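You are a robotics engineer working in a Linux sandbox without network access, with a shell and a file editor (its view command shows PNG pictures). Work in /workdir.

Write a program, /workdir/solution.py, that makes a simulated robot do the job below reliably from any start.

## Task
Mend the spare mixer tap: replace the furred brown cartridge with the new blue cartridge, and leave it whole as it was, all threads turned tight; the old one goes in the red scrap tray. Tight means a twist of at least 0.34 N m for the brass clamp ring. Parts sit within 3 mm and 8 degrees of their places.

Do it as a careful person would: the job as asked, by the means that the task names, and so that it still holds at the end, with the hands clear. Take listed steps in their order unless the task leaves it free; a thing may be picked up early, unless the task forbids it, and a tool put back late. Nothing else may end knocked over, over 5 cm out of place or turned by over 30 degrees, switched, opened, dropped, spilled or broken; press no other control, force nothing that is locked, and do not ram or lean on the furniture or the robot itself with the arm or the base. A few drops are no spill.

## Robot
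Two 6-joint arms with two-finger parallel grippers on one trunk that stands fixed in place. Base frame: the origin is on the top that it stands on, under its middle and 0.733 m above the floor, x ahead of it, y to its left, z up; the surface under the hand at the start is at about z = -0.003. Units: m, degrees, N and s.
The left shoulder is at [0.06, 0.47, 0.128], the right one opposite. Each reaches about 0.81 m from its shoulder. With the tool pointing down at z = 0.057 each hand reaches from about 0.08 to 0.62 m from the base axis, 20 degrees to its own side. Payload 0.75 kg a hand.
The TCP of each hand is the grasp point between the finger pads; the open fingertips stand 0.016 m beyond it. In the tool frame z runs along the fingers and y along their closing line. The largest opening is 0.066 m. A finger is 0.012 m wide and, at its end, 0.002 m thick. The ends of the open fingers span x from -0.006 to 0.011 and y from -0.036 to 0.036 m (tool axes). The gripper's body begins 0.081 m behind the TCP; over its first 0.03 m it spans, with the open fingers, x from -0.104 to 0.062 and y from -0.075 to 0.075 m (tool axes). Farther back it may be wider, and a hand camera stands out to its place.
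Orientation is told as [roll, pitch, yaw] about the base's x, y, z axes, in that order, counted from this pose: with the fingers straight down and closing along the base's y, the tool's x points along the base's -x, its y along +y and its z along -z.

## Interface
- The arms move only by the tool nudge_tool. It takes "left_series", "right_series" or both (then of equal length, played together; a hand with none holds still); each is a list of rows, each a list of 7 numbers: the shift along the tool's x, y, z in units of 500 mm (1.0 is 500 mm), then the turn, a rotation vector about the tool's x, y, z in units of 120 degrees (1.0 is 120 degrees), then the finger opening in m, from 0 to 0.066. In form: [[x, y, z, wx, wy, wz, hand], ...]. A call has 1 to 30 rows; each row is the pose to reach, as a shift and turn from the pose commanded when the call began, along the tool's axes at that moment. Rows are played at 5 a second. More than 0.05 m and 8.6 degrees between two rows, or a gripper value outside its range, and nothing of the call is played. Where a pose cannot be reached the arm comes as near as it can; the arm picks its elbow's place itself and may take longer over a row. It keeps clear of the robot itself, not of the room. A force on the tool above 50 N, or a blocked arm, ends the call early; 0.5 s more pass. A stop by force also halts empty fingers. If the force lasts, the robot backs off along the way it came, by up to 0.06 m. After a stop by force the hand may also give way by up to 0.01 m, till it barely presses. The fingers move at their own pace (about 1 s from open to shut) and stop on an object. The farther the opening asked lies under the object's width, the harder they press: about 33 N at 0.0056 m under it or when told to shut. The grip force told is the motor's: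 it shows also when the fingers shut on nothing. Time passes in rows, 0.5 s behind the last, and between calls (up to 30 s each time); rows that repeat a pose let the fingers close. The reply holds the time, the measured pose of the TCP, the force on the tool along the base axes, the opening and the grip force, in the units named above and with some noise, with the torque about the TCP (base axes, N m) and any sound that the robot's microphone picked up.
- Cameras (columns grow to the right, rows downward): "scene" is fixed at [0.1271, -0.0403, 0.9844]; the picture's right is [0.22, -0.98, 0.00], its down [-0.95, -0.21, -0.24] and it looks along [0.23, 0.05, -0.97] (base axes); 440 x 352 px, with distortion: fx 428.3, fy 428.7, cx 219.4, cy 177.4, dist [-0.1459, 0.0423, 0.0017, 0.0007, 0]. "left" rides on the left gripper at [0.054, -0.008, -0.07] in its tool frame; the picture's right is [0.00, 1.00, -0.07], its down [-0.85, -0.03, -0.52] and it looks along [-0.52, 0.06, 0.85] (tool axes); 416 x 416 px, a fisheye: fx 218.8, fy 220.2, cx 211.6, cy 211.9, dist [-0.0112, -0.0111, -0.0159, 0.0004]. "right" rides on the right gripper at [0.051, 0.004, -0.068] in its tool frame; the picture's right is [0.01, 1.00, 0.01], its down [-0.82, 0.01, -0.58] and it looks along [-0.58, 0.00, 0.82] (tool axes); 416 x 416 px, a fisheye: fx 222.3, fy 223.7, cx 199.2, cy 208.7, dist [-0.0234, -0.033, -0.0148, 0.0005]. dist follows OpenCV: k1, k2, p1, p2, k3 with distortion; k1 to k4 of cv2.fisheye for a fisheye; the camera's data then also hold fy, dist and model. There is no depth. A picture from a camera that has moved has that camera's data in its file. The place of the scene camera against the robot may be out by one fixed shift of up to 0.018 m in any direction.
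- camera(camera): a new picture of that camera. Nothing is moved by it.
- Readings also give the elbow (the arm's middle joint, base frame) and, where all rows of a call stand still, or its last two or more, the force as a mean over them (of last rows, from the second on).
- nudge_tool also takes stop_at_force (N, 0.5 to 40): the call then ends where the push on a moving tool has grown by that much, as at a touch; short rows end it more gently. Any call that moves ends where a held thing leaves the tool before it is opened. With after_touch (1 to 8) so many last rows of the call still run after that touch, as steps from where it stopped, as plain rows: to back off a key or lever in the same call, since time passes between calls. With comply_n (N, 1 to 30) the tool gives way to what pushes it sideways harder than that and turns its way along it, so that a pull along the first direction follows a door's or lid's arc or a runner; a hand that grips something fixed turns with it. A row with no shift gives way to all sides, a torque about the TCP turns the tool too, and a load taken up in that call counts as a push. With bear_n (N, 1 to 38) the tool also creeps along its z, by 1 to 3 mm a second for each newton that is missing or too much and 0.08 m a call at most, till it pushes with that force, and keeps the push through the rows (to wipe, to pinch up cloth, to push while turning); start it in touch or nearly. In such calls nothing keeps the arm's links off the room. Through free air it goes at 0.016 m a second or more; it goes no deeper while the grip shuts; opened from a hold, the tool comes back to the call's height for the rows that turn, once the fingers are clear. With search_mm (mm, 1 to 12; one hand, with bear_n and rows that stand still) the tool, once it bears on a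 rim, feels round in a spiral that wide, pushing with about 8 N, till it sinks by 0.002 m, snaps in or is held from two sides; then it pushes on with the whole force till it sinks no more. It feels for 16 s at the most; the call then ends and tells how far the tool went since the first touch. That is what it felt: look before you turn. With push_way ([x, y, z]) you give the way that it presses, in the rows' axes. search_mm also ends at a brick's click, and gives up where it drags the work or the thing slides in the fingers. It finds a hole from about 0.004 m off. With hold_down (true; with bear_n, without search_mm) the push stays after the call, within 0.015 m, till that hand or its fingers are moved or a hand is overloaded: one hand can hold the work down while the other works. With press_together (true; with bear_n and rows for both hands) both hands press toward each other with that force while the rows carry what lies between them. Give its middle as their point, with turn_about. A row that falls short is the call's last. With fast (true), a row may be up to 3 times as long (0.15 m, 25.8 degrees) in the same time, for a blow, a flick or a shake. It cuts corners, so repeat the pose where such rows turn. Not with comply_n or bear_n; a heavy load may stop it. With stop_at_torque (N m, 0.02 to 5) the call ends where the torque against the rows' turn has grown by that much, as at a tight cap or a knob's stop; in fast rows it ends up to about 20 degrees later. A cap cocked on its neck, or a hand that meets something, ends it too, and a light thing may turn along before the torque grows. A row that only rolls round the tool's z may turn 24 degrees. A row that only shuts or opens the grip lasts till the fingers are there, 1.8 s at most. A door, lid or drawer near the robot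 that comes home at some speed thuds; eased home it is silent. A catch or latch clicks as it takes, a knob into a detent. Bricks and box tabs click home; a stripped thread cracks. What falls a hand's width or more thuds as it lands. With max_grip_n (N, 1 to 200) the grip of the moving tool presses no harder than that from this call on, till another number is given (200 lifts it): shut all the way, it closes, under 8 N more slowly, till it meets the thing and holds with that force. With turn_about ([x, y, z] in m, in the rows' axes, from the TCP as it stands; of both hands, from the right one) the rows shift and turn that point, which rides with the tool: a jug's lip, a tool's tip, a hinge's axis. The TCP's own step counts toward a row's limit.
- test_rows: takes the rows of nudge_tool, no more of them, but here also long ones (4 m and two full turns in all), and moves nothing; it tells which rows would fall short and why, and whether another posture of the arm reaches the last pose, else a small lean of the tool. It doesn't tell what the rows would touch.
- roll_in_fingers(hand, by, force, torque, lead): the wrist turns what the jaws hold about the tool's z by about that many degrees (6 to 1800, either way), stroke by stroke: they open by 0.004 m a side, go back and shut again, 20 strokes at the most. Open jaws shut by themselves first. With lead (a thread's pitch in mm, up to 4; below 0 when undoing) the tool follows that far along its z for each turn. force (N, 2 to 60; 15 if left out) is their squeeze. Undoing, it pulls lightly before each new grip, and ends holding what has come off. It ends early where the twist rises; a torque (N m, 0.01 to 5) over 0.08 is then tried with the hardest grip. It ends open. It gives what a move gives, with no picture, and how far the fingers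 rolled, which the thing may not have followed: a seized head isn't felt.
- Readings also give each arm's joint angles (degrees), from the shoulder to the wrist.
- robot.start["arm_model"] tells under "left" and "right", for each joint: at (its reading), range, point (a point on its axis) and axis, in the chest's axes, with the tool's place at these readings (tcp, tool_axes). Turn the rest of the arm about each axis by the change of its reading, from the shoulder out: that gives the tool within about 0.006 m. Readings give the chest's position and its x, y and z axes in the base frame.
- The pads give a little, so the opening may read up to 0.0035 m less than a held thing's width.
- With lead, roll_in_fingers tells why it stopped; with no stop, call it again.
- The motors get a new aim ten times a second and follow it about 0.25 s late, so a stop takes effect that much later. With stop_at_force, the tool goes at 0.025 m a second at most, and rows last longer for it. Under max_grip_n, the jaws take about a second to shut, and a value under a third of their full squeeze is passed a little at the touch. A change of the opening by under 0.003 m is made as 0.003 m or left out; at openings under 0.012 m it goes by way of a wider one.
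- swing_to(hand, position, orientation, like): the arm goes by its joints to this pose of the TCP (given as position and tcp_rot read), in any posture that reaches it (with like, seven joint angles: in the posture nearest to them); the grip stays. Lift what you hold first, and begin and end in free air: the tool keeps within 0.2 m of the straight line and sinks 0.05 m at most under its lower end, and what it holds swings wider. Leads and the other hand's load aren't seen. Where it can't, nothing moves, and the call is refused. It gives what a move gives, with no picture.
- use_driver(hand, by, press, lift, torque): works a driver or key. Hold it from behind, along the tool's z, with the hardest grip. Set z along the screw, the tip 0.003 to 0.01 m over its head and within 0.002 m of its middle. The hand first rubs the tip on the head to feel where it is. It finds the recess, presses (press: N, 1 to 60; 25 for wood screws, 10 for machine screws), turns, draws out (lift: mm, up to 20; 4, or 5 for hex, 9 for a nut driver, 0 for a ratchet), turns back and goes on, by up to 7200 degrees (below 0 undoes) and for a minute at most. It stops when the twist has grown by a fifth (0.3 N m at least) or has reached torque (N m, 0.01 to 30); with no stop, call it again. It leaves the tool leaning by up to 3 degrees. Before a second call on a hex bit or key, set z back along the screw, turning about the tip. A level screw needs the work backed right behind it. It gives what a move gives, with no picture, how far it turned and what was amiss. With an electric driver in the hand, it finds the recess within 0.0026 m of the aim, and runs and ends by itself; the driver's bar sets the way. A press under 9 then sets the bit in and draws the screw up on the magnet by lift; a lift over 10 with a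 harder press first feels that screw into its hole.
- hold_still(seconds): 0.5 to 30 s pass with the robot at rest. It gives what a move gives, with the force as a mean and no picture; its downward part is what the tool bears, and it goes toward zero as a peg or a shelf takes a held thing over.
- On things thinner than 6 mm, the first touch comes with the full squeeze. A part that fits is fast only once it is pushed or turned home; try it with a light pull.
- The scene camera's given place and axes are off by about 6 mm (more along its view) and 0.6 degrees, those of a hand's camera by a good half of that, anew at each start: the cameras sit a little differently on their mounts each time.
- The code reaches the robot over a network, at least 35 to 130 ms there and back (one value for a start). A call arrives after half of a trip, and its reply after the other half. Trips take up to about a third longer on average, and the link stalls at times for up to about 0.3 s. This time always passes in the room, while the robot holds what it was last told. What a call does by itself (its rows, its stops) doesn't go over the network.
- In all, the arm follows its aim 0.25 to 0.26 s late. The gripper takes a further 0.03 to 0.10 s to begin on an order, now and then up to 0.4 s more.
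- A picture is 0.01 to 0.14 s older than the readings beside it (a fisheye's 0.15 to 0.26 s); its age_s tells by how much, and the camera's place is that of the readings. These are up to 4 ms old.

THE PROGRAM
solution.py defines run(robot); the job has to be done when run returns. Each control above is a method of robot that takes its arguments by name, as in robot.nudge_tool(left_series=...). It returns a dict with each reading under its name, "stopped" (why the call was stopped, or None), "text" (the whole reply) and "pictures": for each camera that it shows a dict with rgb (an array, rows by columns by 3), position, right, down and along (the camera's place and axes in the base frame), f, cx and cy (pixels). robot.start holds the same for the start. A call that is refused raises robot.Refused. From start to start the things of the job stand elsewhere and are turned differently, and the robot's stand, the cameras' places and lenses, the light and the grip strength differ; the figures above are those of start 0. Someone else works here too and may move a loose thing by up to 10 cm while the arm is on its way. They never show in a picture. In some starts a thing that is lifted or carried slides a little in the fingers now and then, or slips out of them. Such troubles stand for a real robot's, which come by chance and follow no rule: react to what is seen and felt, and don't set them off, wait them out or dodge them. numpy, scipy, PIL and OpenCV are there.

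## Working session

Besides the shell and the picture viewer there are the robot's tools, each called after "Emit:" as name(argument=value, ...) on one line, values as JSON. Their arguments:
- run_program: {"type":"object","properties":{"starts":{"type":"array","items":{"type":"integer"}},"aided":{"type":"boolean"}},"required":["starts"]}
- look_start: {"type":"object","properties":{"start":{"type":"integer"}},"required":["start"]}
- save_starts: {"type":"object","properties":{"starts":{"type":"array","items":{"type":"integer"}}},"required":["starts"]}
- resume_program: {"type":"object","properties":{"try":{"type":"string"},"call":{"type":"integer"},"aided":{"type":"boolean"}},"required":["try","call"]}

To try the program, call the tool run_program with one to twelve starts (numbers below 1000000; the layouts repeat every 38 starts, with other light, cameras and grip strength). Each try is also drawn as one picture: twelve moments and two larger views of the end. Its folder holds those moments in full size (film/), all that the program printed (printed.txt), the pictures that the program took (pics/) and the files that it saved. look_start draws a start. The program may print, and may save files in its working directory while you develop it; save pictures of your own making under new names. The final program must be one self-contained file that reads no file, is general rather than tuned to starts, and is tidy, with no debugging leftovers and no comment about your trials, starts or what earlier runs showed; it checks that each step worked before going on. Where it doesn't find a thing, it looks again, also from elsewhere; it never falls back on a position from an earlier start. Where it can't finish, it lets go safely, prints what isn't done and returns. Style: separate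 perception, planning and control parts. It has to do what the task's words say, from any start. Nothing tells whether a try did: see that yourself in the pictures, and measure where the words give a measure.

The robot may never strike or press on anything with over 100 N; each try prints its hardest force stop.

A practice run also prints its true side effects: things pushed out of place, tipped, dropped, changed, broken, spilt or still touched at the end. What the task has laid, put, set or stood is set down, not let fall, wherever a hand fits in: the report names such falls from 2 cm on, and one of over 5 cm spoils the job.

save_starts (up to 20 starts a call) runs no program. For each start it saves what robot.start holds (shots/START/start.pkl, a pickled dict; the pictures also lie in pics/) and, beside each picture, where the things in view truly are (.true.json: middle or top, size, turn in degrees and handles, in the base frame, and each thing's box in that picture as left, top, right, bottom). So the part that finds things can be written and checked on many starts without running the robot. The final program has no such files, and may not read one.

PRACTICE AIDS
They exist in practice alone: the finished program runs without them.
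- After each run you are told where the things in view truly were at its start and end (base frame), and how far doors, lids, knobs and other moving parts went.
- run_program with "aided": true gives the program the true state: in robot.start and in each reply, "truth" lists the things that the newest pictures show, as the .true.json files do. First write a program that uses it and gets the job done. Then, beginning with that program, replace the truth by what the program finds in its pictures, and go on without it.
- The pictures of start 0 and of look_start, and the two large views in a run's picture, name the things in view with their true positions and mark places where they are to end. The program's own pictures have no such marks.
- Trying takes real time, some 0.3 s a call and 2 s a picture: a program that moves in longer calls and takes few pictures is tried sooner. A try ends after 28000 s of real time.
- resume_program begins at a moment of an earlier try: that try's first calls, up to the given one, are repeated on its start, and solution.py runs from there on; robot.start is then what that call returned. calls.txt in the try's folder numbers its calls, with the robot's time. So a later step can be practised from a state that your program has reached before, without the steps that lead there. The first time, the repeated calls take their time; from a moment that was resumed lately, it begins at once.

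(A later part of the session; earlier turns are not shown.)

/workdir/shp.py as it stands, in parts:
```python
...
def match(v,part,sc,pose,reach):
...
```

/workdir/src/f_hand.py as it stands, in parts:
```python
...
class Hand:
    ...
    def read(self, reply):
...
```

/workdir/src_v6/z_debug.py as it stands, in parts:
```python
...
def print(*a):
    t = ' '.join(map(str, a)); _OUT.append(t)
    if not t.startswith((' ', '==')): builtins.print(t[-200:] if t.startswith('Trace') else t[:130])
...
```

View /workdir/v/a.png

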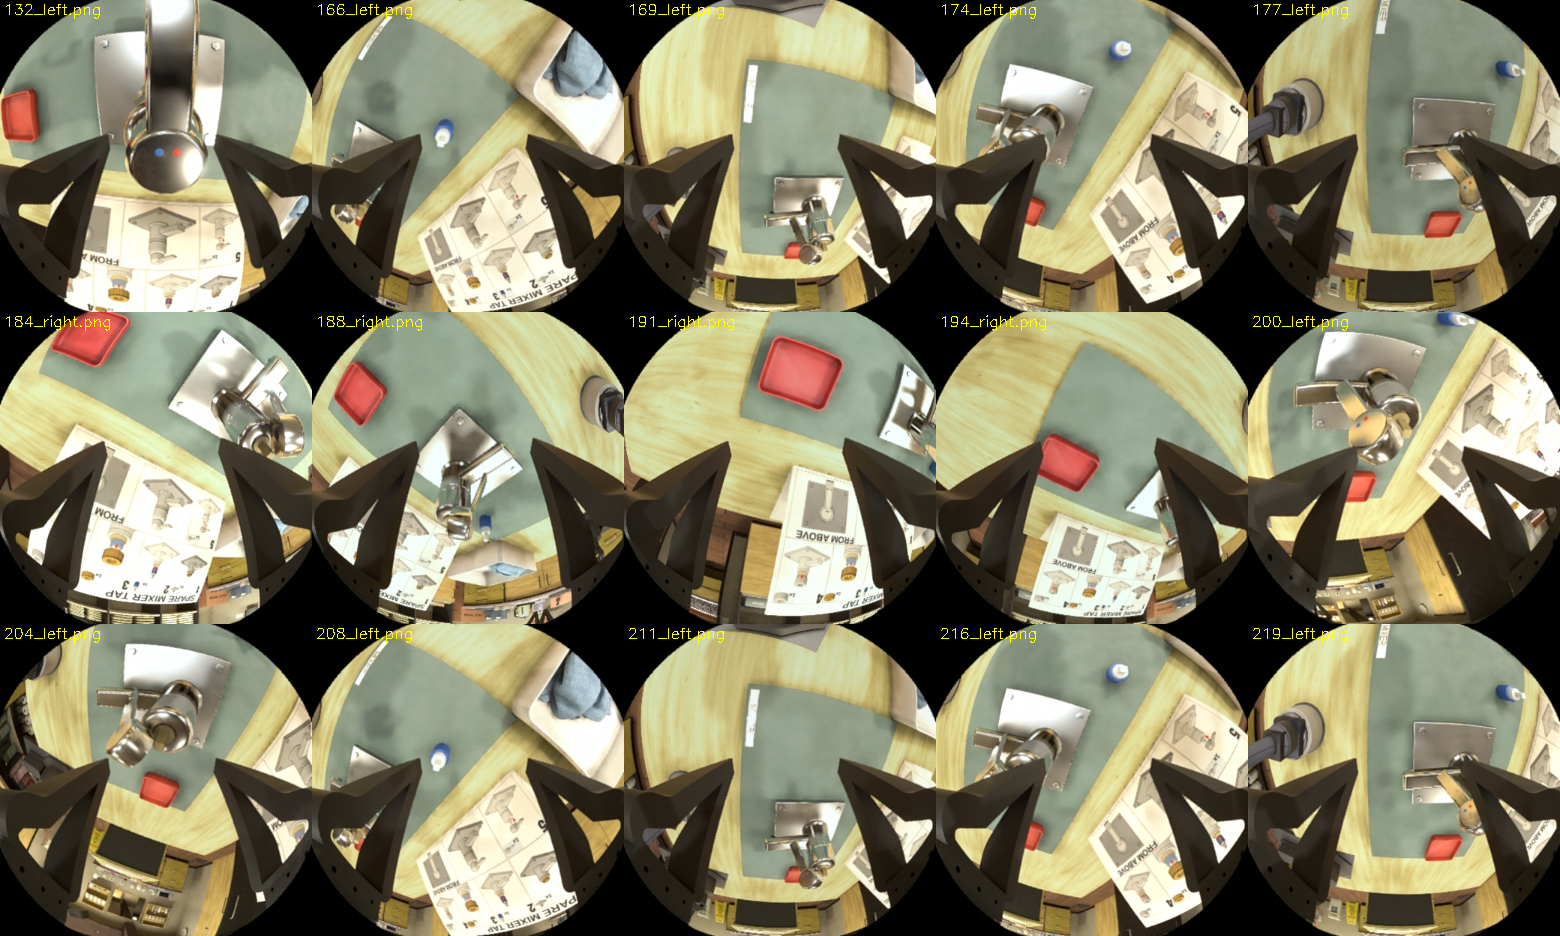

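```bash
cd /workdir; cat > t36.py <<'E'
import glob,re,sys
for f in sorted(glob.glob('runs/0[4-9]*/dbg.txt')):
    if int(f[5:8])<int(sys.argv[1]): continue
    d={s.split(' (')[0]: s for s in re.split(r'^== ', open(f).read(), flags=re.M)[1:]}
    if 'screw on the clamp ring' not in d: continue
    out=''
    for l in d['screw on the clamp ring'].split('\n'):
        m=re.match(r' +roll -2 True yaw (\S+) T(\S+)',l)
        if m: out+=f' {float(m[2])*100:.0f}'
        elif out and 'grip clamp' in l: out+=' |'
    print(f[5:-8].replace('_start',':'),out,end=';  ')
E
python t36.py 41; grep -n "" runs/051_start137/calls.txt | awk '{print $1,$4}' | sed 's/^[0-9]*://' | awk '{if($2=="nudge_tool")n++; else {if(n>=8)print $1-n, n; n=0}}'
```

```text
042:0  45 62;  042:16  57 59 61 72;  042:2  32 59 71;  043:103  55 72;  043:104  37 74;  043:106  38 62;  043:107  39 67;  043:110  35 41 52 62;  043:111  20 64;  045:114  42 49 55 70;  045:115  39 46 55 63;  045:117  40 53 59 68;  045:118  46 53 67;  045:119  39 66;  045:120  39 54 61 72;  045:122  38 82;  045:123  41 72;  045:124  50 71;  045:125  42 49 53 61 68;  047:116  40 67;  047:121  51 50 67;  047:126  39 62;  047:127  44 69;  047:128  38 46 56 62;  047:129  52 76;  047:130  28 49 87;  047:131  50 62;  047:132  43 47 53 65;  047:133  29 54 59 67;  047:134  37 54 65;  047:135  40 53 59 68;  983 10
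```

```bash
cd /workdir; sed -n '972,996p' runs/051_start137/calls.txt | tr '\n' ';'; cat > solution.py <<'E'
def run(robot):
    def see():
        r = robot.camera(camera='left'); print([(t['name'][:6], t['yaw'], t['centre']) for t in r['truth'] if 'centre' in t and ('ring' in t['name'] or 'spare' in t['name'])])
    see(); out = []
    for k in range(14):
        r = robot.nudge_tool(left_series=[[0, 0, 0, 0, 0, 1.5 / 120, 0.0]])
        out.append((r['left_ft_torque'][2], r['left_tcp_rot'][2], r['left_contact_force'][2], r['left_grip_force'], r.get('heard')))
        if k % 2: print(out); out = []; see()
    for k in range(4):
        r = robot.nudge_tool(left_series=[[0, 0, 0, 0, 0, 0, 0.066]] if k == 0 else [[0, 0, 0, 0, 0, 3 / 120, 0.066]]); print(r['left_ft_torque'][2], end=' ')
E
```

```text
972 1129.2 s swing_to;973 1130.1 s swing_to;974 1131.8 s nudge_tool;975 1138.4 s nudge_tool;976 1143.1 s nudge_tool;977 1144.0 s swing_to;978 1144.8 s swing_to;979 1145.6 s swing_to;980 1146.4 s swing_to;981 1147.2 s swing_to;982 1148.0 s swing_to;983 1148.8 s nudge_tool;984 1149.7 s nudge_tool;985 1150.7 s nudge_tool;986 1151.5 s nudge_tool;987 1152.4 s nudge_tool;988 1153.2 s nudge_tool;989 1154.0 s nudge_tool;990 1154.8 s nudge_tool;991 1155.6 s nudge_tool;992 1156.4 s nudge_tool;993 1157.3 s swing_to;994 1158.5 s nudge_tool;995 1159.3 s swing_to;996 1160.1 s swing_to;
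```

Emit:
resume_program(try="051_start137", call=982, aided=true)

```text
start 137: the program ran to its end; ended at 1164 s after 26 calls; force stops 1, the hardest at 50 N; side effects: none; picture: runs/052_start137/film.png
truly, at the start (base frame, m): new blue cartridge middle [0.348, 0.143, 0.041], turned 15.0 degrees; chrome cover middle [0.349, 0.013, 0.099], turned -108.0 degrees; tap lever middle [0.321, 0.022, 0.137], turned -108.0 degrees; red scrap tray top [0.339, -0.183, 0.013], turned 84.0 degrees; red scrap tray middle [0.339, -0.183, 0.019], turned 84.0 degrees; spare mixer tap middle [0.322, 0.022, 0.051], turned -108.0 degrees; mixer work board middle [0.313, 0.038, 0.004], turned -96.0 degrees; mixer tap leaflet middle [0.596, -0.008, 0.142], turned -99.0 degrees
truly, at the end (base frame, m): new blue cartridge middle [0.349, 0.006, 0.107], turned -109.0 degrees; brass clamp ring middle [0.349, 0.007, 0.099], turned 131.0 degrees; chrome cover middle [0.417, 0.178, 0.026], turned -90.0 degrees; tap lever middle [0.207, 0.141, 0.024], turned -89.0 degrees; furred brown cartridge middle [0.338, -0.181, 0.044], turned -39.0 degrees; red scrap tray top [0.339, -0.184, 0.013], turned 84.0 degrees; spare mixer tap middle [0.323, 0.016, 0.051], turned -110.0 degrees; mixer work board middle [0.314, 0.038, 0.004], turned -96.0 degrees; red scrap tray middle [0.339, -0.184, 0.019], turned 84.0 degrees; mixer tap leaflet middle [0.596, -0.008, 0.142], turned -99.0 degrees
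[('brass ', 133.0, [0.349, 0.007, 0.099]), ('spare ', -110.0, [0.323, 0.017, 0.051])]
[(0.52, -132.2, 9.5, 32.8, None), (0.58, -133.5, 11.3, 32.9, None)]
[('brass ', 132.0, [0.349, 0.007, 0.099]), ('spare ', -110.0, [0.323, 0.017, 0.051])]
[(0.57, -135.1, 9.3, 32.7, None), (0.22, -136.9, 10.4, 32.4, None)]
[('brass ', 132.0, [0.35, 0.007, 0.099]), ('spare ', -110.0, [0.323, 0.017, 0.051])]
[(0.18, -139.6, 5.4, 31.1, None), (0.22, -140.8, 5.1, 30.4, None)]
[('brass ', 132.0, [0.35, 0.007, 0.099]), ('spare ', -110.0, [0.323, 0.016, 0.051])]
[(0.19, -142.5, 6.1, 29.3, None), (0.23, -143.8, 4.5, 28.8, None)]
[('brass ', 132.0, [0.349, 0.007, 0.099]), ('spare ', -110.0, [0.323, 0.016, 0.051])]
[(0.18, -145.0, 1.7, 28.3, None), (0.4, -146.2, 13.0, 28.3, None)]
[('brass ', 132.0, [0.349, 0.007, 0.099]), ('spare ', -110.0, [0.323, 0.016, 0.051])]
[(0.39, -147.6, 15.0, 27.9, None), (0.33, -149.0, 10.9, 28.0, None)]
[('brass ', 132.0, [0.349, 0.007, 0.099]), ('spare ', -110.0, [0.323, 0.016, 0.051])]
[(0.45, -150.1, 1.7, 28.7, None), (0.46, -151.5, 3.2, 28.8, None)]
[('brass ', 131.0, [0.349, 0.007, 0.099]), ('spare ', -110.0, [0.323, 0.016, 0.051])]
0.0 0.06 0.0 0.01
```

```bash
cd /workdir; cp solution_051.py solution.py
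```

```text
(no output)
```

```bash
cd /workdir && cmp solution.py solution_051.py && echo same && wc -l solution.py src/*.py && ls | head -100
```

```text
same
  2034 solution.py
   295 src/a_model.py
   147 src/b_view.py
   293 src/c_scene.py
   267 src/d_parts.py
   208 src/e_plan.py
   211 src/f_hand.py
   613 src/g_job.py
   171 src/z_debug.py
  4239 total
dev
drops.py
dropset.py
e1.py
ed.py
fset.py
lib.py
lv.py
mk.sh
mont.py
pics
plot.py
rec.sh
rs.py
runs
sec.sh
shots
shp.py
solution.py
solution_051.py
src
src_v1
src_v2
src_v3
src_v4
src_v5
src_v6
start0
sw.py
t1.py
t10.py
t11.py
t12.py
t13.py
t14.py
t15.py
t16.py
t17.py
t18.py
t19.py
t2.py
t20.py
t21.py
t22.py
t23.py
t24.py
t25.py
t26.py
t27.py
t28.py
t29.py
t3.py
t30.py
t31.py
t32.py
t33.py
t34.py
t35.py
t36.py
t4.py
t5.py
t6.py
t7.py
t8.py
t9.py
tl.py
v
```

```bash
cd /workdir && cat src/g_job.py
```

```text
# ======================================================================================
# The job
# ======================================================================================

TRIES = 4
SURVEY_HEIGHT = 0.225
SEARCH_HEIGHT = 0.2
STROKE = 240
FIRM_TWIST, ENOUGH_TWIST = 0.62, 0.5      # N m at the wrist, of which its own friction takes about 0.1
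RISE_PER_STROKE = 1 * MM
# Offsets at which a part is offered to the tap: x and y in mm, and the lever's yaw.
SEARCH_PATTERN = [(0, 0, 0), (0, 0, -3), (0, 0, 3), (1, 0, 0), (-1, 0, 0), (0, 1, 0), (0, -1, 0), (2, 0, -5),
                  (-2, 0, 5), (1.3, 1.3, 2), (-1.3, -1.3, -2), (1.3, -1.3, -2), (-1.3, 1.3, 2)]


class Job:
    def __init__(self, robot):
        self.left, self.right = self.hands = Hand(robot, "left"), Hand(robot, "right")
        self.troubles = (Failure, robot.Refused)
        self.scene = self.maps = self.worker = self.active = None

    def steps(self):
        return [("look over the work", self.look_over),
                ("take off the lever", lambda: self.carry(self.worker, LEVER, self.park)),
                ("take off the cover", lambda: self.carry(self.worker, COVER, self.park)),
                ("undo the clamp ring", self.undo_ring),
                ("lay the clamp ring aside", lambda: self.carry(self.worker, RING, self.park)),
                ("put the old cartridge in the tray", lambda: self.carry(self.right, OLD, self.scrap)),
                ("put in the new cartridge", lambda: self.carry(self.left, NEW, self.fit)),
                ("turn the new cartridge onto its key", self.key_cartridge),
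                ("screw on the clamp ring", self.clamp_cartridge),
                ("put on the cover", lambda: self.carry(self.worker, COVER, self.fit)),
                ("put on the lever", lambda: self.carry(self.worker, LEVER, self.fit)),
                ("see that the old cartridge is still in the tray", lambda: self.carry(self.right, OLD, self.scrap)),
                ("take the hands away", lambda: self.use(None))]

    # ---- Looking and getting about

    def look_over(self):
        """Find the tap, the board, the tray and the new cartridge, and map the ground for later searches."""
        shots, sightings = [], []
        for hand in self.hands:
            hand.arm.errors = np.zeros(9)
            hand.relax()
            self.rest(hand)
        for hand in self.hands:
            self.use(hand)
            shots += self.take_survey_pictures(hand, sightings)
        scene = self.scene = survey(shots)
        for view, *_ in shots:
            self.update_loose_things(view)
        self.worker = self.hands_near(scene.tap.p)[0]
        for _ in range(2):
            self.maps = [ground_map(scene.without(NEW), view) for view in self.tour()]
            if scene.tray and NEW in scene.loose:
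                return
        raise Failure(f"the {'new cartridge' if scene.tray else 'scrap tray'} was not found")

    def take_survey_pictures(self, hand, sightings):
        """Aim the camera at the tap from several sides, homing in on where it has been sighted."""
        shots, mounts = [], []
        for k, (aside, roll) in enumerate([(0, 0), (0.09, 0), (0, -100), (0, 100), (-0.09, 0)] * 3):
            target = np.median(sightings, axis=0) if sightings else np.array([0.32, (0, 0.12, -0.12)[k % 3], 0])
            hand.move(viewpoint(hand.arm, target, SURVEY_HEIGHT, aside, roll))
            view = hand.picture()
            mounts.append(hand.mount.gap(calibrate_mount(view, hand.mount, hand.width)))
            middle = register(view)
            if middle is not None:
                sightings.append(middle)
                if flat_length(middle - target) < 50 * MM:
                    shots.append((view, hand.arm, hand.joints))
            if len(shots) == 5:
                hand.mount = hand.mount.moved(*np.median(mounts, axis=0).reshape(2, 3))
                return [(*shot, hand.mount) for shot in shots]
        raise Failure("the tap was not found")

    def look(self, hand):
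        """Take a picture and correct from it where the hand is and how its part sits in it."""
        view = hand.picture()
        if hand.held:
            hand.in_hand = measure_held(view, hand.held, self.scene.scale, hand.pose, hand.in_hand)[0] or hand.in_hand
            view.hidden |= view.cover(self.scene.placed(hand.held.pieces, hand.part_pose), 3)
        track(self.scene, view)
        hand.arm.learn(hand.joints, view.pose @ hand.mount.inverse)
        return view

    def look_at(self, place, slant=0):
        """Look at a place with the nearer hand, from above or slantwise from one side."""
        hand, height = self.hands_near(place)[0], self.scene.level + SEARCH_HEIGHT - place[2]
        self.go_over(hand, viewpoint(hand.arm, place, height, height * np.tan(np.radians(slant))))
        view = self.look(hand)
        self.update_loose_things(view)
        return view

    def tour(self):
        return [self.look_at(place) for place in lookouts(self.scene)]

    def update_loose_things(self, view):
        scene = self.scene
        scene.tray, scene.tray_sides = find_tray(scene, view) or (scene.tray, scene.tray_sides)
        if NEW not in [*scene.fitted, self.left.held, self.right.held]:
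            pose = find_new_cartridge(scene, view)
            if pose:
                scene.loose[NEW] = pose

    def still_there(self, view, part):
        """Tells whether a loose part shows near its known pose, and corrects that."""
        known = self.scene.loose[part]
        fits = [refit(self.scene, view, part, known)]
        if fits[0][1] < CLEARLY_SEEN:
            fits.append(refit(self.scene, view, part, known, 6))
        pose = best_fit(fits, JUST_SEEN if known.tilt < 10 else FAINTLY_SEEN)[0]
        self.scene.loose[part] = pose or known
        return bool(pose)

    def search(self, part):
        """Look for a lost part, and for any other that is no longer where it was; tells whether it was found."""
        scene, overview = self.scene, self.tour()

        def views_of(place):
            return [self.look_at(place, slant) for slant in (-20, 20)]

        def nearest(place):
            return sorted(overview, key=lambda view: flat_length(view.pose.p - place))[:2]

        last_seen = [scene.loose.pop(other).p for other, pose in list(scene.loose.items())
                     if other is part or not any(self.still_there(view, other) for view in nearest(pose.p))]
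        known, lost, fits = scene.without(part), [other for other in PARTS if not scene.knows(other)], []
        for place in spaced(changed_places(known, self.maps, overview)[:4] + last_seen, 20 * MM):
            views = views_of(place) + nearest(place)
            fits += [(other, *find_fallen(known, views, other, place)) for other in lost]
        if all(other.entry < part.entry for other in scene.fitted):
            fits.append((part, *find_on_tap(known, views_of(scene.on_axis(part.entry).p), part)))
        for other, pose in likeliest(scene, fits).items():
            scene.put(other, pose)
        return scene.knows(part)

    def seek(self, part):
        """Make sure where a part is that is not known to sit on the tap."""
        if part in self.scene.loose and self.still_there(self.look_at(self.scene.loose[part].p), part):
            return
        if not any(self.search(part) for _ in range(2)):
            raise Failure(f"the {part.name} was not found")

    def hands_near(self, place):
        return sorted(self.hands, key=lambda hand: hand.arm.bearing(place)[0])

    def rest(self, hand):
        hand.move(Pose(tool_axes(-30 * hand.outward), [0.27, 0.36 * hand.outward, 0.29]))

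    def use(self, hand):
        """Clear the work of the other hand."""
        if self.active not in (None, hand):
            self.rise(self.active)
            self.rest(self.active)
        self.active = hand

    def lifted(self, hand, pose, extra=0):
        """The pose above this one at which the fingers and their part pass over everything."""
        if hand.held and 180 - hand.in_hand.tilt > EASY_LEAN + 5:
            extra = 45 * MM
        height = max(0, travel_level(self.scene) + extra - pose(hand.tip)[2]) if self.scene else 0
        if height > 0.25 * hand.arm.bearing(pose.p)[0] and within_reach(hand.arm, pose.raised(height)):
            return pose.raised(height)
        return hand.over(pose, height)

    def rise(self, hand, extra=0):
        above = self.lifted(hand, hand.pose, extra)
        if hand.height_above(above) < -4 * MM:
            hand.move(above)

    def go_over(self, hand, pose):
        self.use(hand)
        self.rise(hand)
        hand.move(self.lifted(hand, pose))

    def line_up(self, hand, goal):
        """Hover over a goal on the tap; the goal is a function, as each picture may shift it."""
        for _ in range(3):
            aimed = goal()
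            self.go_over(hand, aimed)
            self.look(hand)
            if np.linalg.norm(goal().p - aimed.p) < 4 * MM:
                break
        hand.settle(goal(), 1 * MM)

    def let_go(self, hand, part):
        """Open the fingers and draw them up off a part."""
        hand.set_fingers(opening_for(self.scene, part))
        hand.slide(hand.pose.raised((part.height - part.tips) * self.scene.scale), 7 * MM, force=15)

    def back_off(self, mishap):
        """Open the fingers that have lost a part and lift them over wherever it may stand."""
        print(f"Note: {mishap}.")
        self.active.set_fingers(FULL_OPENING)
        self.rise(self.active, 50 * MM)

    def inspect(self, hand, part):
        """Correct how a part sits on the tap from a picture; tells whether it was seen."""
        scene = self.scene
        shape, doubt = part, (0.5, 0.5, 3, 0.7, 0.7, 5 if part is LEVER else 0)
        if part in (OLD, NEW):
            shape, doubt = SUNK, (0.7, 0.7, 5, 1.5, 1.5, 12)
        view, seat = self.look(hand), scene.on_axis(part.seat)
        pose, share = fit_outline([view], shape, scene.scale, seat @ scene.fitted[part], doubt)
        if share > JUST_SEEN:
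            scene.fitted[part] = seat.inverse @ pose
        return share > JUST_SEEN

    def height_of(self, part):
        """The nominal height at which a part sits on the tap."""
        return part.seat + self.scene.fitted[part].p[2] / self.scene.scale

    # ---- Taking and setting down

    def reach_round(self, hand, part, height, yaw, lean=0):
        """Bring the open fingers down on both sides of a part on the tap; tells whether they got there."""
        def goal():
            return grasp_pose(self.scene, part, self.scene.on_axis(height).p, yaw, lean)

        hand.set_fingers(FULL_OPENING)
        self.line_up(hand, goal)
        for above in (part.height - part.tips + 6 * MM, 0):
            if not hand.slide(goal().raised(above * self.scene.scale), 5 * MM, force=8):
                return False
            self.look(hand)
            hand.settle(goal(), 0.6 * MM)
        return True

    def lift_off(self, hand):
        """Draw the held part gently up off the tap; tells whether it came."""
        part = hand.held
        offset = self.scene.fitted.pop(part)
        if not hand.slide(hand.pose.raised(part.entry - part.seat), 3 * MM, force=7 if part is RING else 12):
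            self.scene.fitted[part] = offset
            return False
        hand.slide(self.lifted(hand, hand.pose), 5 * MM, force=15)
        self.look(hand)
        return True

    @contextmanager
    def tap_held_down(self, puller):
        """Have the other hand bear on the tap's plate for a while, if there is room for it."""
        helper = self.left if puller is self.right else self.right
        pose = steadying_pose(self.scene, helper.arm, puller.pose)
        if pose is None:
            yield
            return
        helper.set_fingers(0.0)
        try:
            helper.move(pose @ DRAWN_BACK)
            helper.move(pose.raised(22 * MM))
            helper.settle(pose, 2 * MM)
            helper.slide(pose.raised(-20 * MM), 3 * MM)
            helper.press(24)
            yield
        finally:
            helper.slide(pose.raised(18 * MM), 4 * MM, force=15)
            helper.move(pose @ DRAWN_BACK)
            self.rest(helper)
            helper.set_fingers(FULL_OPENING)

    def take_from_tap(self, hand, part):
        """Work a part loose by short hard pulls, with a fresh grip for each, and lift it off, if it is there."""
        scene, height, misses, steadied = self.scene, self.height_of(part), 0, False
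        yaw, lean = tap_grasp(scene, hand.arm, part)
        reached = self.reach_round(hand, part, height, yaw, lean)
        with ExitStack() as aids:
            for _ in range(3 * TRIES):
                if not reached or misses == TRIES:
                    self.let_go(hand, part)
                    self.rise(hand)
                    return scene.forget(part)
                if part in (OLD, NEW):
                    self.inspect(hand, part)
                stuck = False
                if hand.grip(part, scene.scale):
                    hand.take_over(part, scene.on_axis(part.seat) @ scene.fitted[part])
                    start = hand.pose
                    hand.slide(start.raised(5 * MM), 3 * MM, force=45)
                    if self.lift_off(hand):
                        return
                    hand.slide(start.raised(-5 * MM), 2 * MM, force=1)
                    stuck = hand.height_above(start) < 2 * MM
                else:
                    misses += 1
                hand.set_fingers(FULL_OPENING)
                self.look(hand)
                hand.home_in(grasp_pose(scene, part, scene.on_axis(height + misses * 2.5 * MM).p, yaw, lean))
                if stuck and not steadied:
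                    aids.enter_context(self.tap_held_down(hand))
                    steadied = True
        raise Failure(f"the {part.name} does not come off")

    def take_loose(self, fitter, part):
        """Pick a loose part up, or, if it lies badly for that, bring it a step nearer to standing free."""
        pose = self.scene.loose[part]
        for purpose in (FIT, STAND_UP, LAY_DOWN, SHIFT):
            for hand in [fitter] if purpose == FIT else self.hands_near(pose.p):
                grasp = best_grasp(self.scene, hand.arm, part, pose, purpose)
                if grasp:
                    if self.pick_up(hand, part, grasp) and purpose != FIT:
                        self.park(hand, fitter)
                    return
        for hand in self.hands_near(pose.p):
            path = best_push(self.scene, hand.arm, part, pose)
            if path:
                return self.push_free(hand, part, path)
        raise Failure(f"the {part.name} lies where no hand can take it")

    def close_in(self, hand, part, goal):
        """Bring the fingers in line with a goal at a loose part, just above it; tells whether it is still there."""
        scene = self.scene
        self.go_over(hand, goal())
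        if not self.still_there(self.look(hand), part):
            return False
        close = hand.over(goal(), scene.body(part, scene.loose[part])[:, 2].max() + 15 * MM - goal()(hand.tip)[2])
        if scene.board_margin(close.p) > 0:
            hand.move(close)
        else:
            hand.move(hand.over(goal(), 90 * MM))
            hand.slide(close, 5 * MM, force=8)
        if not self.still_there(self.look(hand), part):
            return False
        hand.settle(goal(), 1 * MM)
        return True

    def push_free(self, hand, part, path):
        """Set the shut fingers down behind a part and push it slowly along a path."""
        hand.set_fingers(0.0)
        if self.close_in(hand, part, lambda: path[0]):
            hand.slide(path[0], 3 * MM)
            held_up = max(0, hand.height_above(path[0]))
            if held_up < part.radius * self.scene.scale:
                for tool in path[1:]:
                    hand.move(tool.raised(held_up))
            hand.slide(hand.pose.raised(30 * MM), 5 * MM, force=15)
            self.scene.forget(part)
        self.rise(hand)
        hand.set_fingers(FULL_OPENING)

    def pick_up(self, hand, part, grasp):
        """Shut the fingers on a loose part, watching it on the way; tells whether they hold it."""
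        scene = self.scene

        def goal():
            return scene.loose[part] @ grasp

        hand.set_fingers(opening_for(scene, part))
        if not self.close_in(hand, part, goal):
            return False
        if hand.slide(goal(), 5 * MM, force=8) or hand.height_above(goal()) < 7 * MM:
            view = self.look(hand)
            if self.still_there(view, part):
                hand.home_in(goal())
                pose = scene.loose.pop(part)
                if hand.grip(part, scene.scale):
                    hand.take_over(part, with_slot_known(view, scene.scale, pose) if part is NEW else pose)
                    return True
        self.let_go(hand, part)
        return False

    def set_down(self, hand, place):
        """Lower the held part onto a place and let go, if it gets there; tells whether it did."""
        scene, part = self.scene, hand.held
        hand.move(hand.over(place @ hand.in_hand.inverse, 30 * MM))
        self.look(hand)
        goal = place @ hand.in_hand.inverse
        hand.settle(goal, 3 * MM)
        hand.slide(goal.raised(-18 * MM), 3 * MM)
        if abs(hand.height_above(goal)) > 14 * MM:
            self.rise(hand)
            return False
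        scene.loose[part] = scene.at_rest(part, hand.part_pose, 45)
        self.let_go(hand, part)
        return True

    def park(self, hand, fitter=None):
        """Set the held part down on the board; tells whether it is then seen there."""
        scene, part, blocked = self.scene, hand.held, []
        for _ in range(TRIES):
            place = parking_place(scene, hand.arm, part, hand.in_hand, (fitter or hand).arm, blocked)
            self.go_over(hand, place @ hand.in_hand.inverse)
            self.update_loose_things(self.look(hand))
            if is_free(scene, part, place) and self.set_down(hand, place):
                return self.still_there(self.look(hand), part)
            blocked.append(place.p)
        raise Failure(f"the {part.name} could not be set down")

    def scrap(self, hand):
        """Set the held part down in the tray; tells whether it is then seen there."""
        scene, part = self.scene, hand.held
        for _ in range(TRIES):
            before = scene.tray.p
            self.go_over(hand, tray_place(scene, hand.arm, hand.in_hand) @ hand.in_hand.inverse)
            self.update_loose_things(self.look(hand))
            if flat_length(scene.tray.p - before) < 10 * MM:
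                return (self.set_down(hand, tray_place(scene, hand.arm, hand.in_hand))
                        and self.still_there(self.look(hand), part) and scene.in_tray(part))
        return False

    def carry(self, hand, part, deliver):
        """Take a part from wherever it is and deliver it, starting again after a mishap."""
        scene = self.scene
        for _ in range(3 * TRIES):
            try:
                if not hand.held:
                    if part not in scene.fitted:
                        self.seek(part)
                    if part is OLD and scene.in_tray(part):
                        return
                    (self.take_from_tap if part in scene.fitted else self.take_loose)(hand, part)
                if hand.held and deliver(hand):
                    return
            except Dropped as mishap:
                self.back_off(mishap)
                scene.forget(part)
        raise Failure(f"the {part.name} could not be brought to its place")

    # ---- Work on the tap

    def fit(self, hand):
        """Lower the held part onto the tap, feeling for the way in, and press it home."""
        scene, part = self.scene, hand.held
        tool_yaw = tap_grasp(scene, hand.arm, part)[0]

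        def goal(height=part.seat, offset=(0, 0, 0)):
            tool = hand.in_hand.inverse
            yaw = scene.tap.yaw + offset[2] if part is LEVER else tool_yaw - tool.yaw
            return upright(scene.tap([offset[0] * MM, offset[1] * MM, height * scene.scale]), yaw) @ tool

        self.line_up(hand, goal)
        hand.sound = None
        for offset in SEARCH_PATTERN:
            hand.slide(goal(part.entry + 8 * MM), 4 * MM, force=8)
            self.look(hand)
            hand.settle(goal(part.entry, offset), 0.4 * MM)
            hand.slide(goal(part.seat - 5 * MM, offset), 2 * MM)
            if hand.height_above(goal(part.inside)) < 0:
                break
        else:
            return False
        if part in (COVER, LEVER):
            hand.snap_in(hand.height_above(goal(part.seat - 3 * MM)), 32)
        if part is NEW:
            hand.press(9)
        scene.fitted[part] = scene.on_axis(part.seat).inverse @ hand.part_pose
        self.let_go(hand, part)
        self.inspect(hand, part)
        return part not in (COVER, LEVER) or hand.sound == "snap" or self.press_home(hand, part)

    def press_home(self, hand, part):
        """Push with the fingertips on the top of a part that sits on the tap; tells whether it snaps in."""
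        scene = self.scene
        tool = Pose(tool_axes(*tap_grasp(scene, hand.arm, part)))

        def goal(above=0):
            return Pose(tool.R, scene.on_axis(self.height_of(part) + part.height + above).p - tool(hand.tip))

        hand.slide(goal(8 * MM), 4 * MM, force=15)
        hand.set_fingers(1.2 * part.radius * scene.scale)
        self.look(hand)
        hand.settle(goal(), 0.7 * MM)
        snapped = hand.snap_in(25 * MM, 42)
        hand.relax()
        hand.slide(goal(8 * MM), 4 * MM, force=15)
        return snapped

    def face_tap(self, hand, part, height):
        """Bring the open fingers round a part with the wrist on the tap's axis."""
        if not any(self.reach_round(hand, part, height, hand.arm.bearing(self.scene.tap.p)[1]) for _ in range(TRIES)):
            raise Failure(f"the fingers do not get round the {part.name}")

    def regrip(self, hand, part, height, angle):
        """Turn the open fingers to this angle from their middle and shut them on a part on the tap."""
        scene = self.scene
        middle = hand.arm.bearing(scene.tap.p)[1]
        for _ in range(TRIES):
            hand.set_fingers(FULL_OPENING)
            hand.roll(angle - wrap(hand.pose.yaw - middle))
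            self.look(hand)
            hand.home_in(Pose(tool_axes(middle + angle), scene.on_axis(height + part.tips).p + FINGERTIPS[0, 2] * UP))
            if hand.grip(part, scene.scale):
                return
            height += np.copysign(3 * MM, hand.width - 2 * part.radius * scene.scale)
        raise Failure(f"the fingers did not find the {part.name}")

    def crack_ring(self, hand):
        """Loosen the held ring, bearing down so that the tap stays put."""
        for force in (12, 25, 40):
            before = self.scene.tap.yaw
            hand.press(force)
            hand.roll(24, pace=4)
            hand.relax()
            self.look(hand)
            if self.scene.tap.yaw - before < 6:
                return
            hand.roll(before - self.scene.tap.yaw, pace=4)
        raise Failure("the clamp ring does not come loose")

    def undo_ring(self):
        """Unscrew the ring stroke by stroke till it lifts off."""
        hand = self.worker
        self.face_tap(hand, RING, RING.seat + RISE_PER_STROKE)
        for stroke in range(1, 13):
            risen = min(stroke * RISE_PER_STROKE, RING_TRAVEL)
            self.regrip(hand, RING, RING.seat + risen, -STROKE / 2)
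            if stroke == 1:
                self.crack_ring(hand)
            hand.roll(STROKE)
            if risen == RING_TRAVEL:
                hand.take_over(RING, self.scene.on_axis(RING.seat + risen))
                try:
                    if self.lift_off(hand):
                        return
                except Dropped as mishap:
                    return self.back_off(mishap)
        raise Failure("the clamp ring does not come off its thread")

    def tighten_ring(self):
        """Screw the ring down till it is tight; tells whether it has then come all the way."""
        hand, force = self.worker, 5
        self.face_tap(hand, RING, RING.seat + RING_TRAVEL)
        for stroke in range(12):
            self.regrip(hand, RING, RING.seat + max(RING_TRAVEL - stroke * RISE_PER_STROKE, 2 * MM), STROKE / 2)
            before = self.scene.tap.yaw
            if stroke == 0:
                hand.press(2)
            if not hand.roll(-STROKE, pace=12 if stroke < 3 else 4, stop_at_torque=0.2):
                if self.nip_up(hand, force):
                    print(f"The clamp ring holds against {hand.twist:.2f} N m at the wrist.")
                    self.let_go(hand, RING)
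                    self.inspect(hand, RING)
                    return stroke > 3 or self.height_of(RING) < RING.seat + 2 * MM
                self.look(hand)
                if self.scene.tap.yaw < before - 3:
                    force += 10
        raise Failure("the clamp ring does not get tight")

    def clamp_cartridge(self):
        """Screw the ring on; if it binds too high up, take it off and seat the cartridge again."""
        for _ in range(2):
            if RING not in self.scene.fitted:
                self.carry(self.worker, RING, self.fit)
            if self.tighten_ring():
                return
            self.undo_ring()
            self.carry(self.worker, RING, self.park)
            self.key_cartridge()
        raise Failure("the clamp ring does not go all the way down")

    def nip_up(self, hand, force):
        """Turn the held ring on by small steps, bearing down; tells whether it became tight."""
        hand.press(force)
        twists = []
        while len(twists) < 10 and max(twists, default=0) < FIRM_TWIST:
            hand.roll(-1.5)
            twists.append(hand.twist)
        return max(twists) >= FIRM_TWIST or sorted(twists)[-3] >= ENOUGH_TWIST

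    def key_cartridge(self):
        """Turn the new cartridge till its slot lies over the key in the bore, and press it home."""
        hand, fitted = self.worker, self.scene.fitted
        self.face_tap(hand, SUNK, self.height_of(NEW))
        self.inspect(hand, NEW)
        for aim in (0, 0, 90, 90, 94, 86, 0, 4, -4, 8, -8):
            angle = wrap(aim - fitted[NEW].yaw, 180)
            if abs(angle) > 1.5:
                self.regrip(hand, SUNK, self.height_of(NEW), -angle)
                hand.roll(angle, pace=6)
                hand.set_fingers(FULL_OPENING)
                fitted[NEW] = upright(fitted[NEW].p, fitted[NEW].yaw + angle)
                self.inspect(hand, NEW)
                if abs(wrap(aim - fitted[NEW].yaw, 180)) > 2.5 and abs(angle) > 10:
                    continue
            self.regrip(hand, COLLAR, self.height_of(NEW), 0)
            hand.press(34)
            hand.set_fingers(FULL_OPENING)
            fitted[NEW] = upright(KEY_HEIGHT / 2 * UP, fitted[NEW].yaw)
            if self.inspect(hand, NEW) and fitted[NEW].p[2] < 0.6 * KEY_HEIGHT:
                return self.let_go(hand, SUNK)
        raise Failure("the new cartridge does not find its key")

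    def attempt(self, step):
        """Tells whether a step was done; if not, whatever is held is put down and the hands are taken away."""
        try:
            step()
            return True
        except self.troubles as trouble:
            print(f"Note: {trouble}.")
        hand = self.active or self.left
        with suppress(*self.troubles):
            if hand.held and hand.held not in self.scene.fitted:
                self.park(hand)
        with suppress(*self.troubles):
            if hand.held:
                hand.slide(hand.pose.raised(-0.3), 4 * MM)
        with suppress(*self.troubles):
            hand.set_fingers(FULL_OPENING)
            self.use(None)
        return False


def run(robot):
    job = Job(robot)
    steps = job.steps()
    for done, (_, step) in enumerate(steps):
        if not any(job.attempt(step) for _ in range(3)):
            print(f"Stopped. Not done: {', '.join(name for name, _ in steps[done:])}.")
            return
    print("The cartridge is replaced and the tap is whole again.")
```

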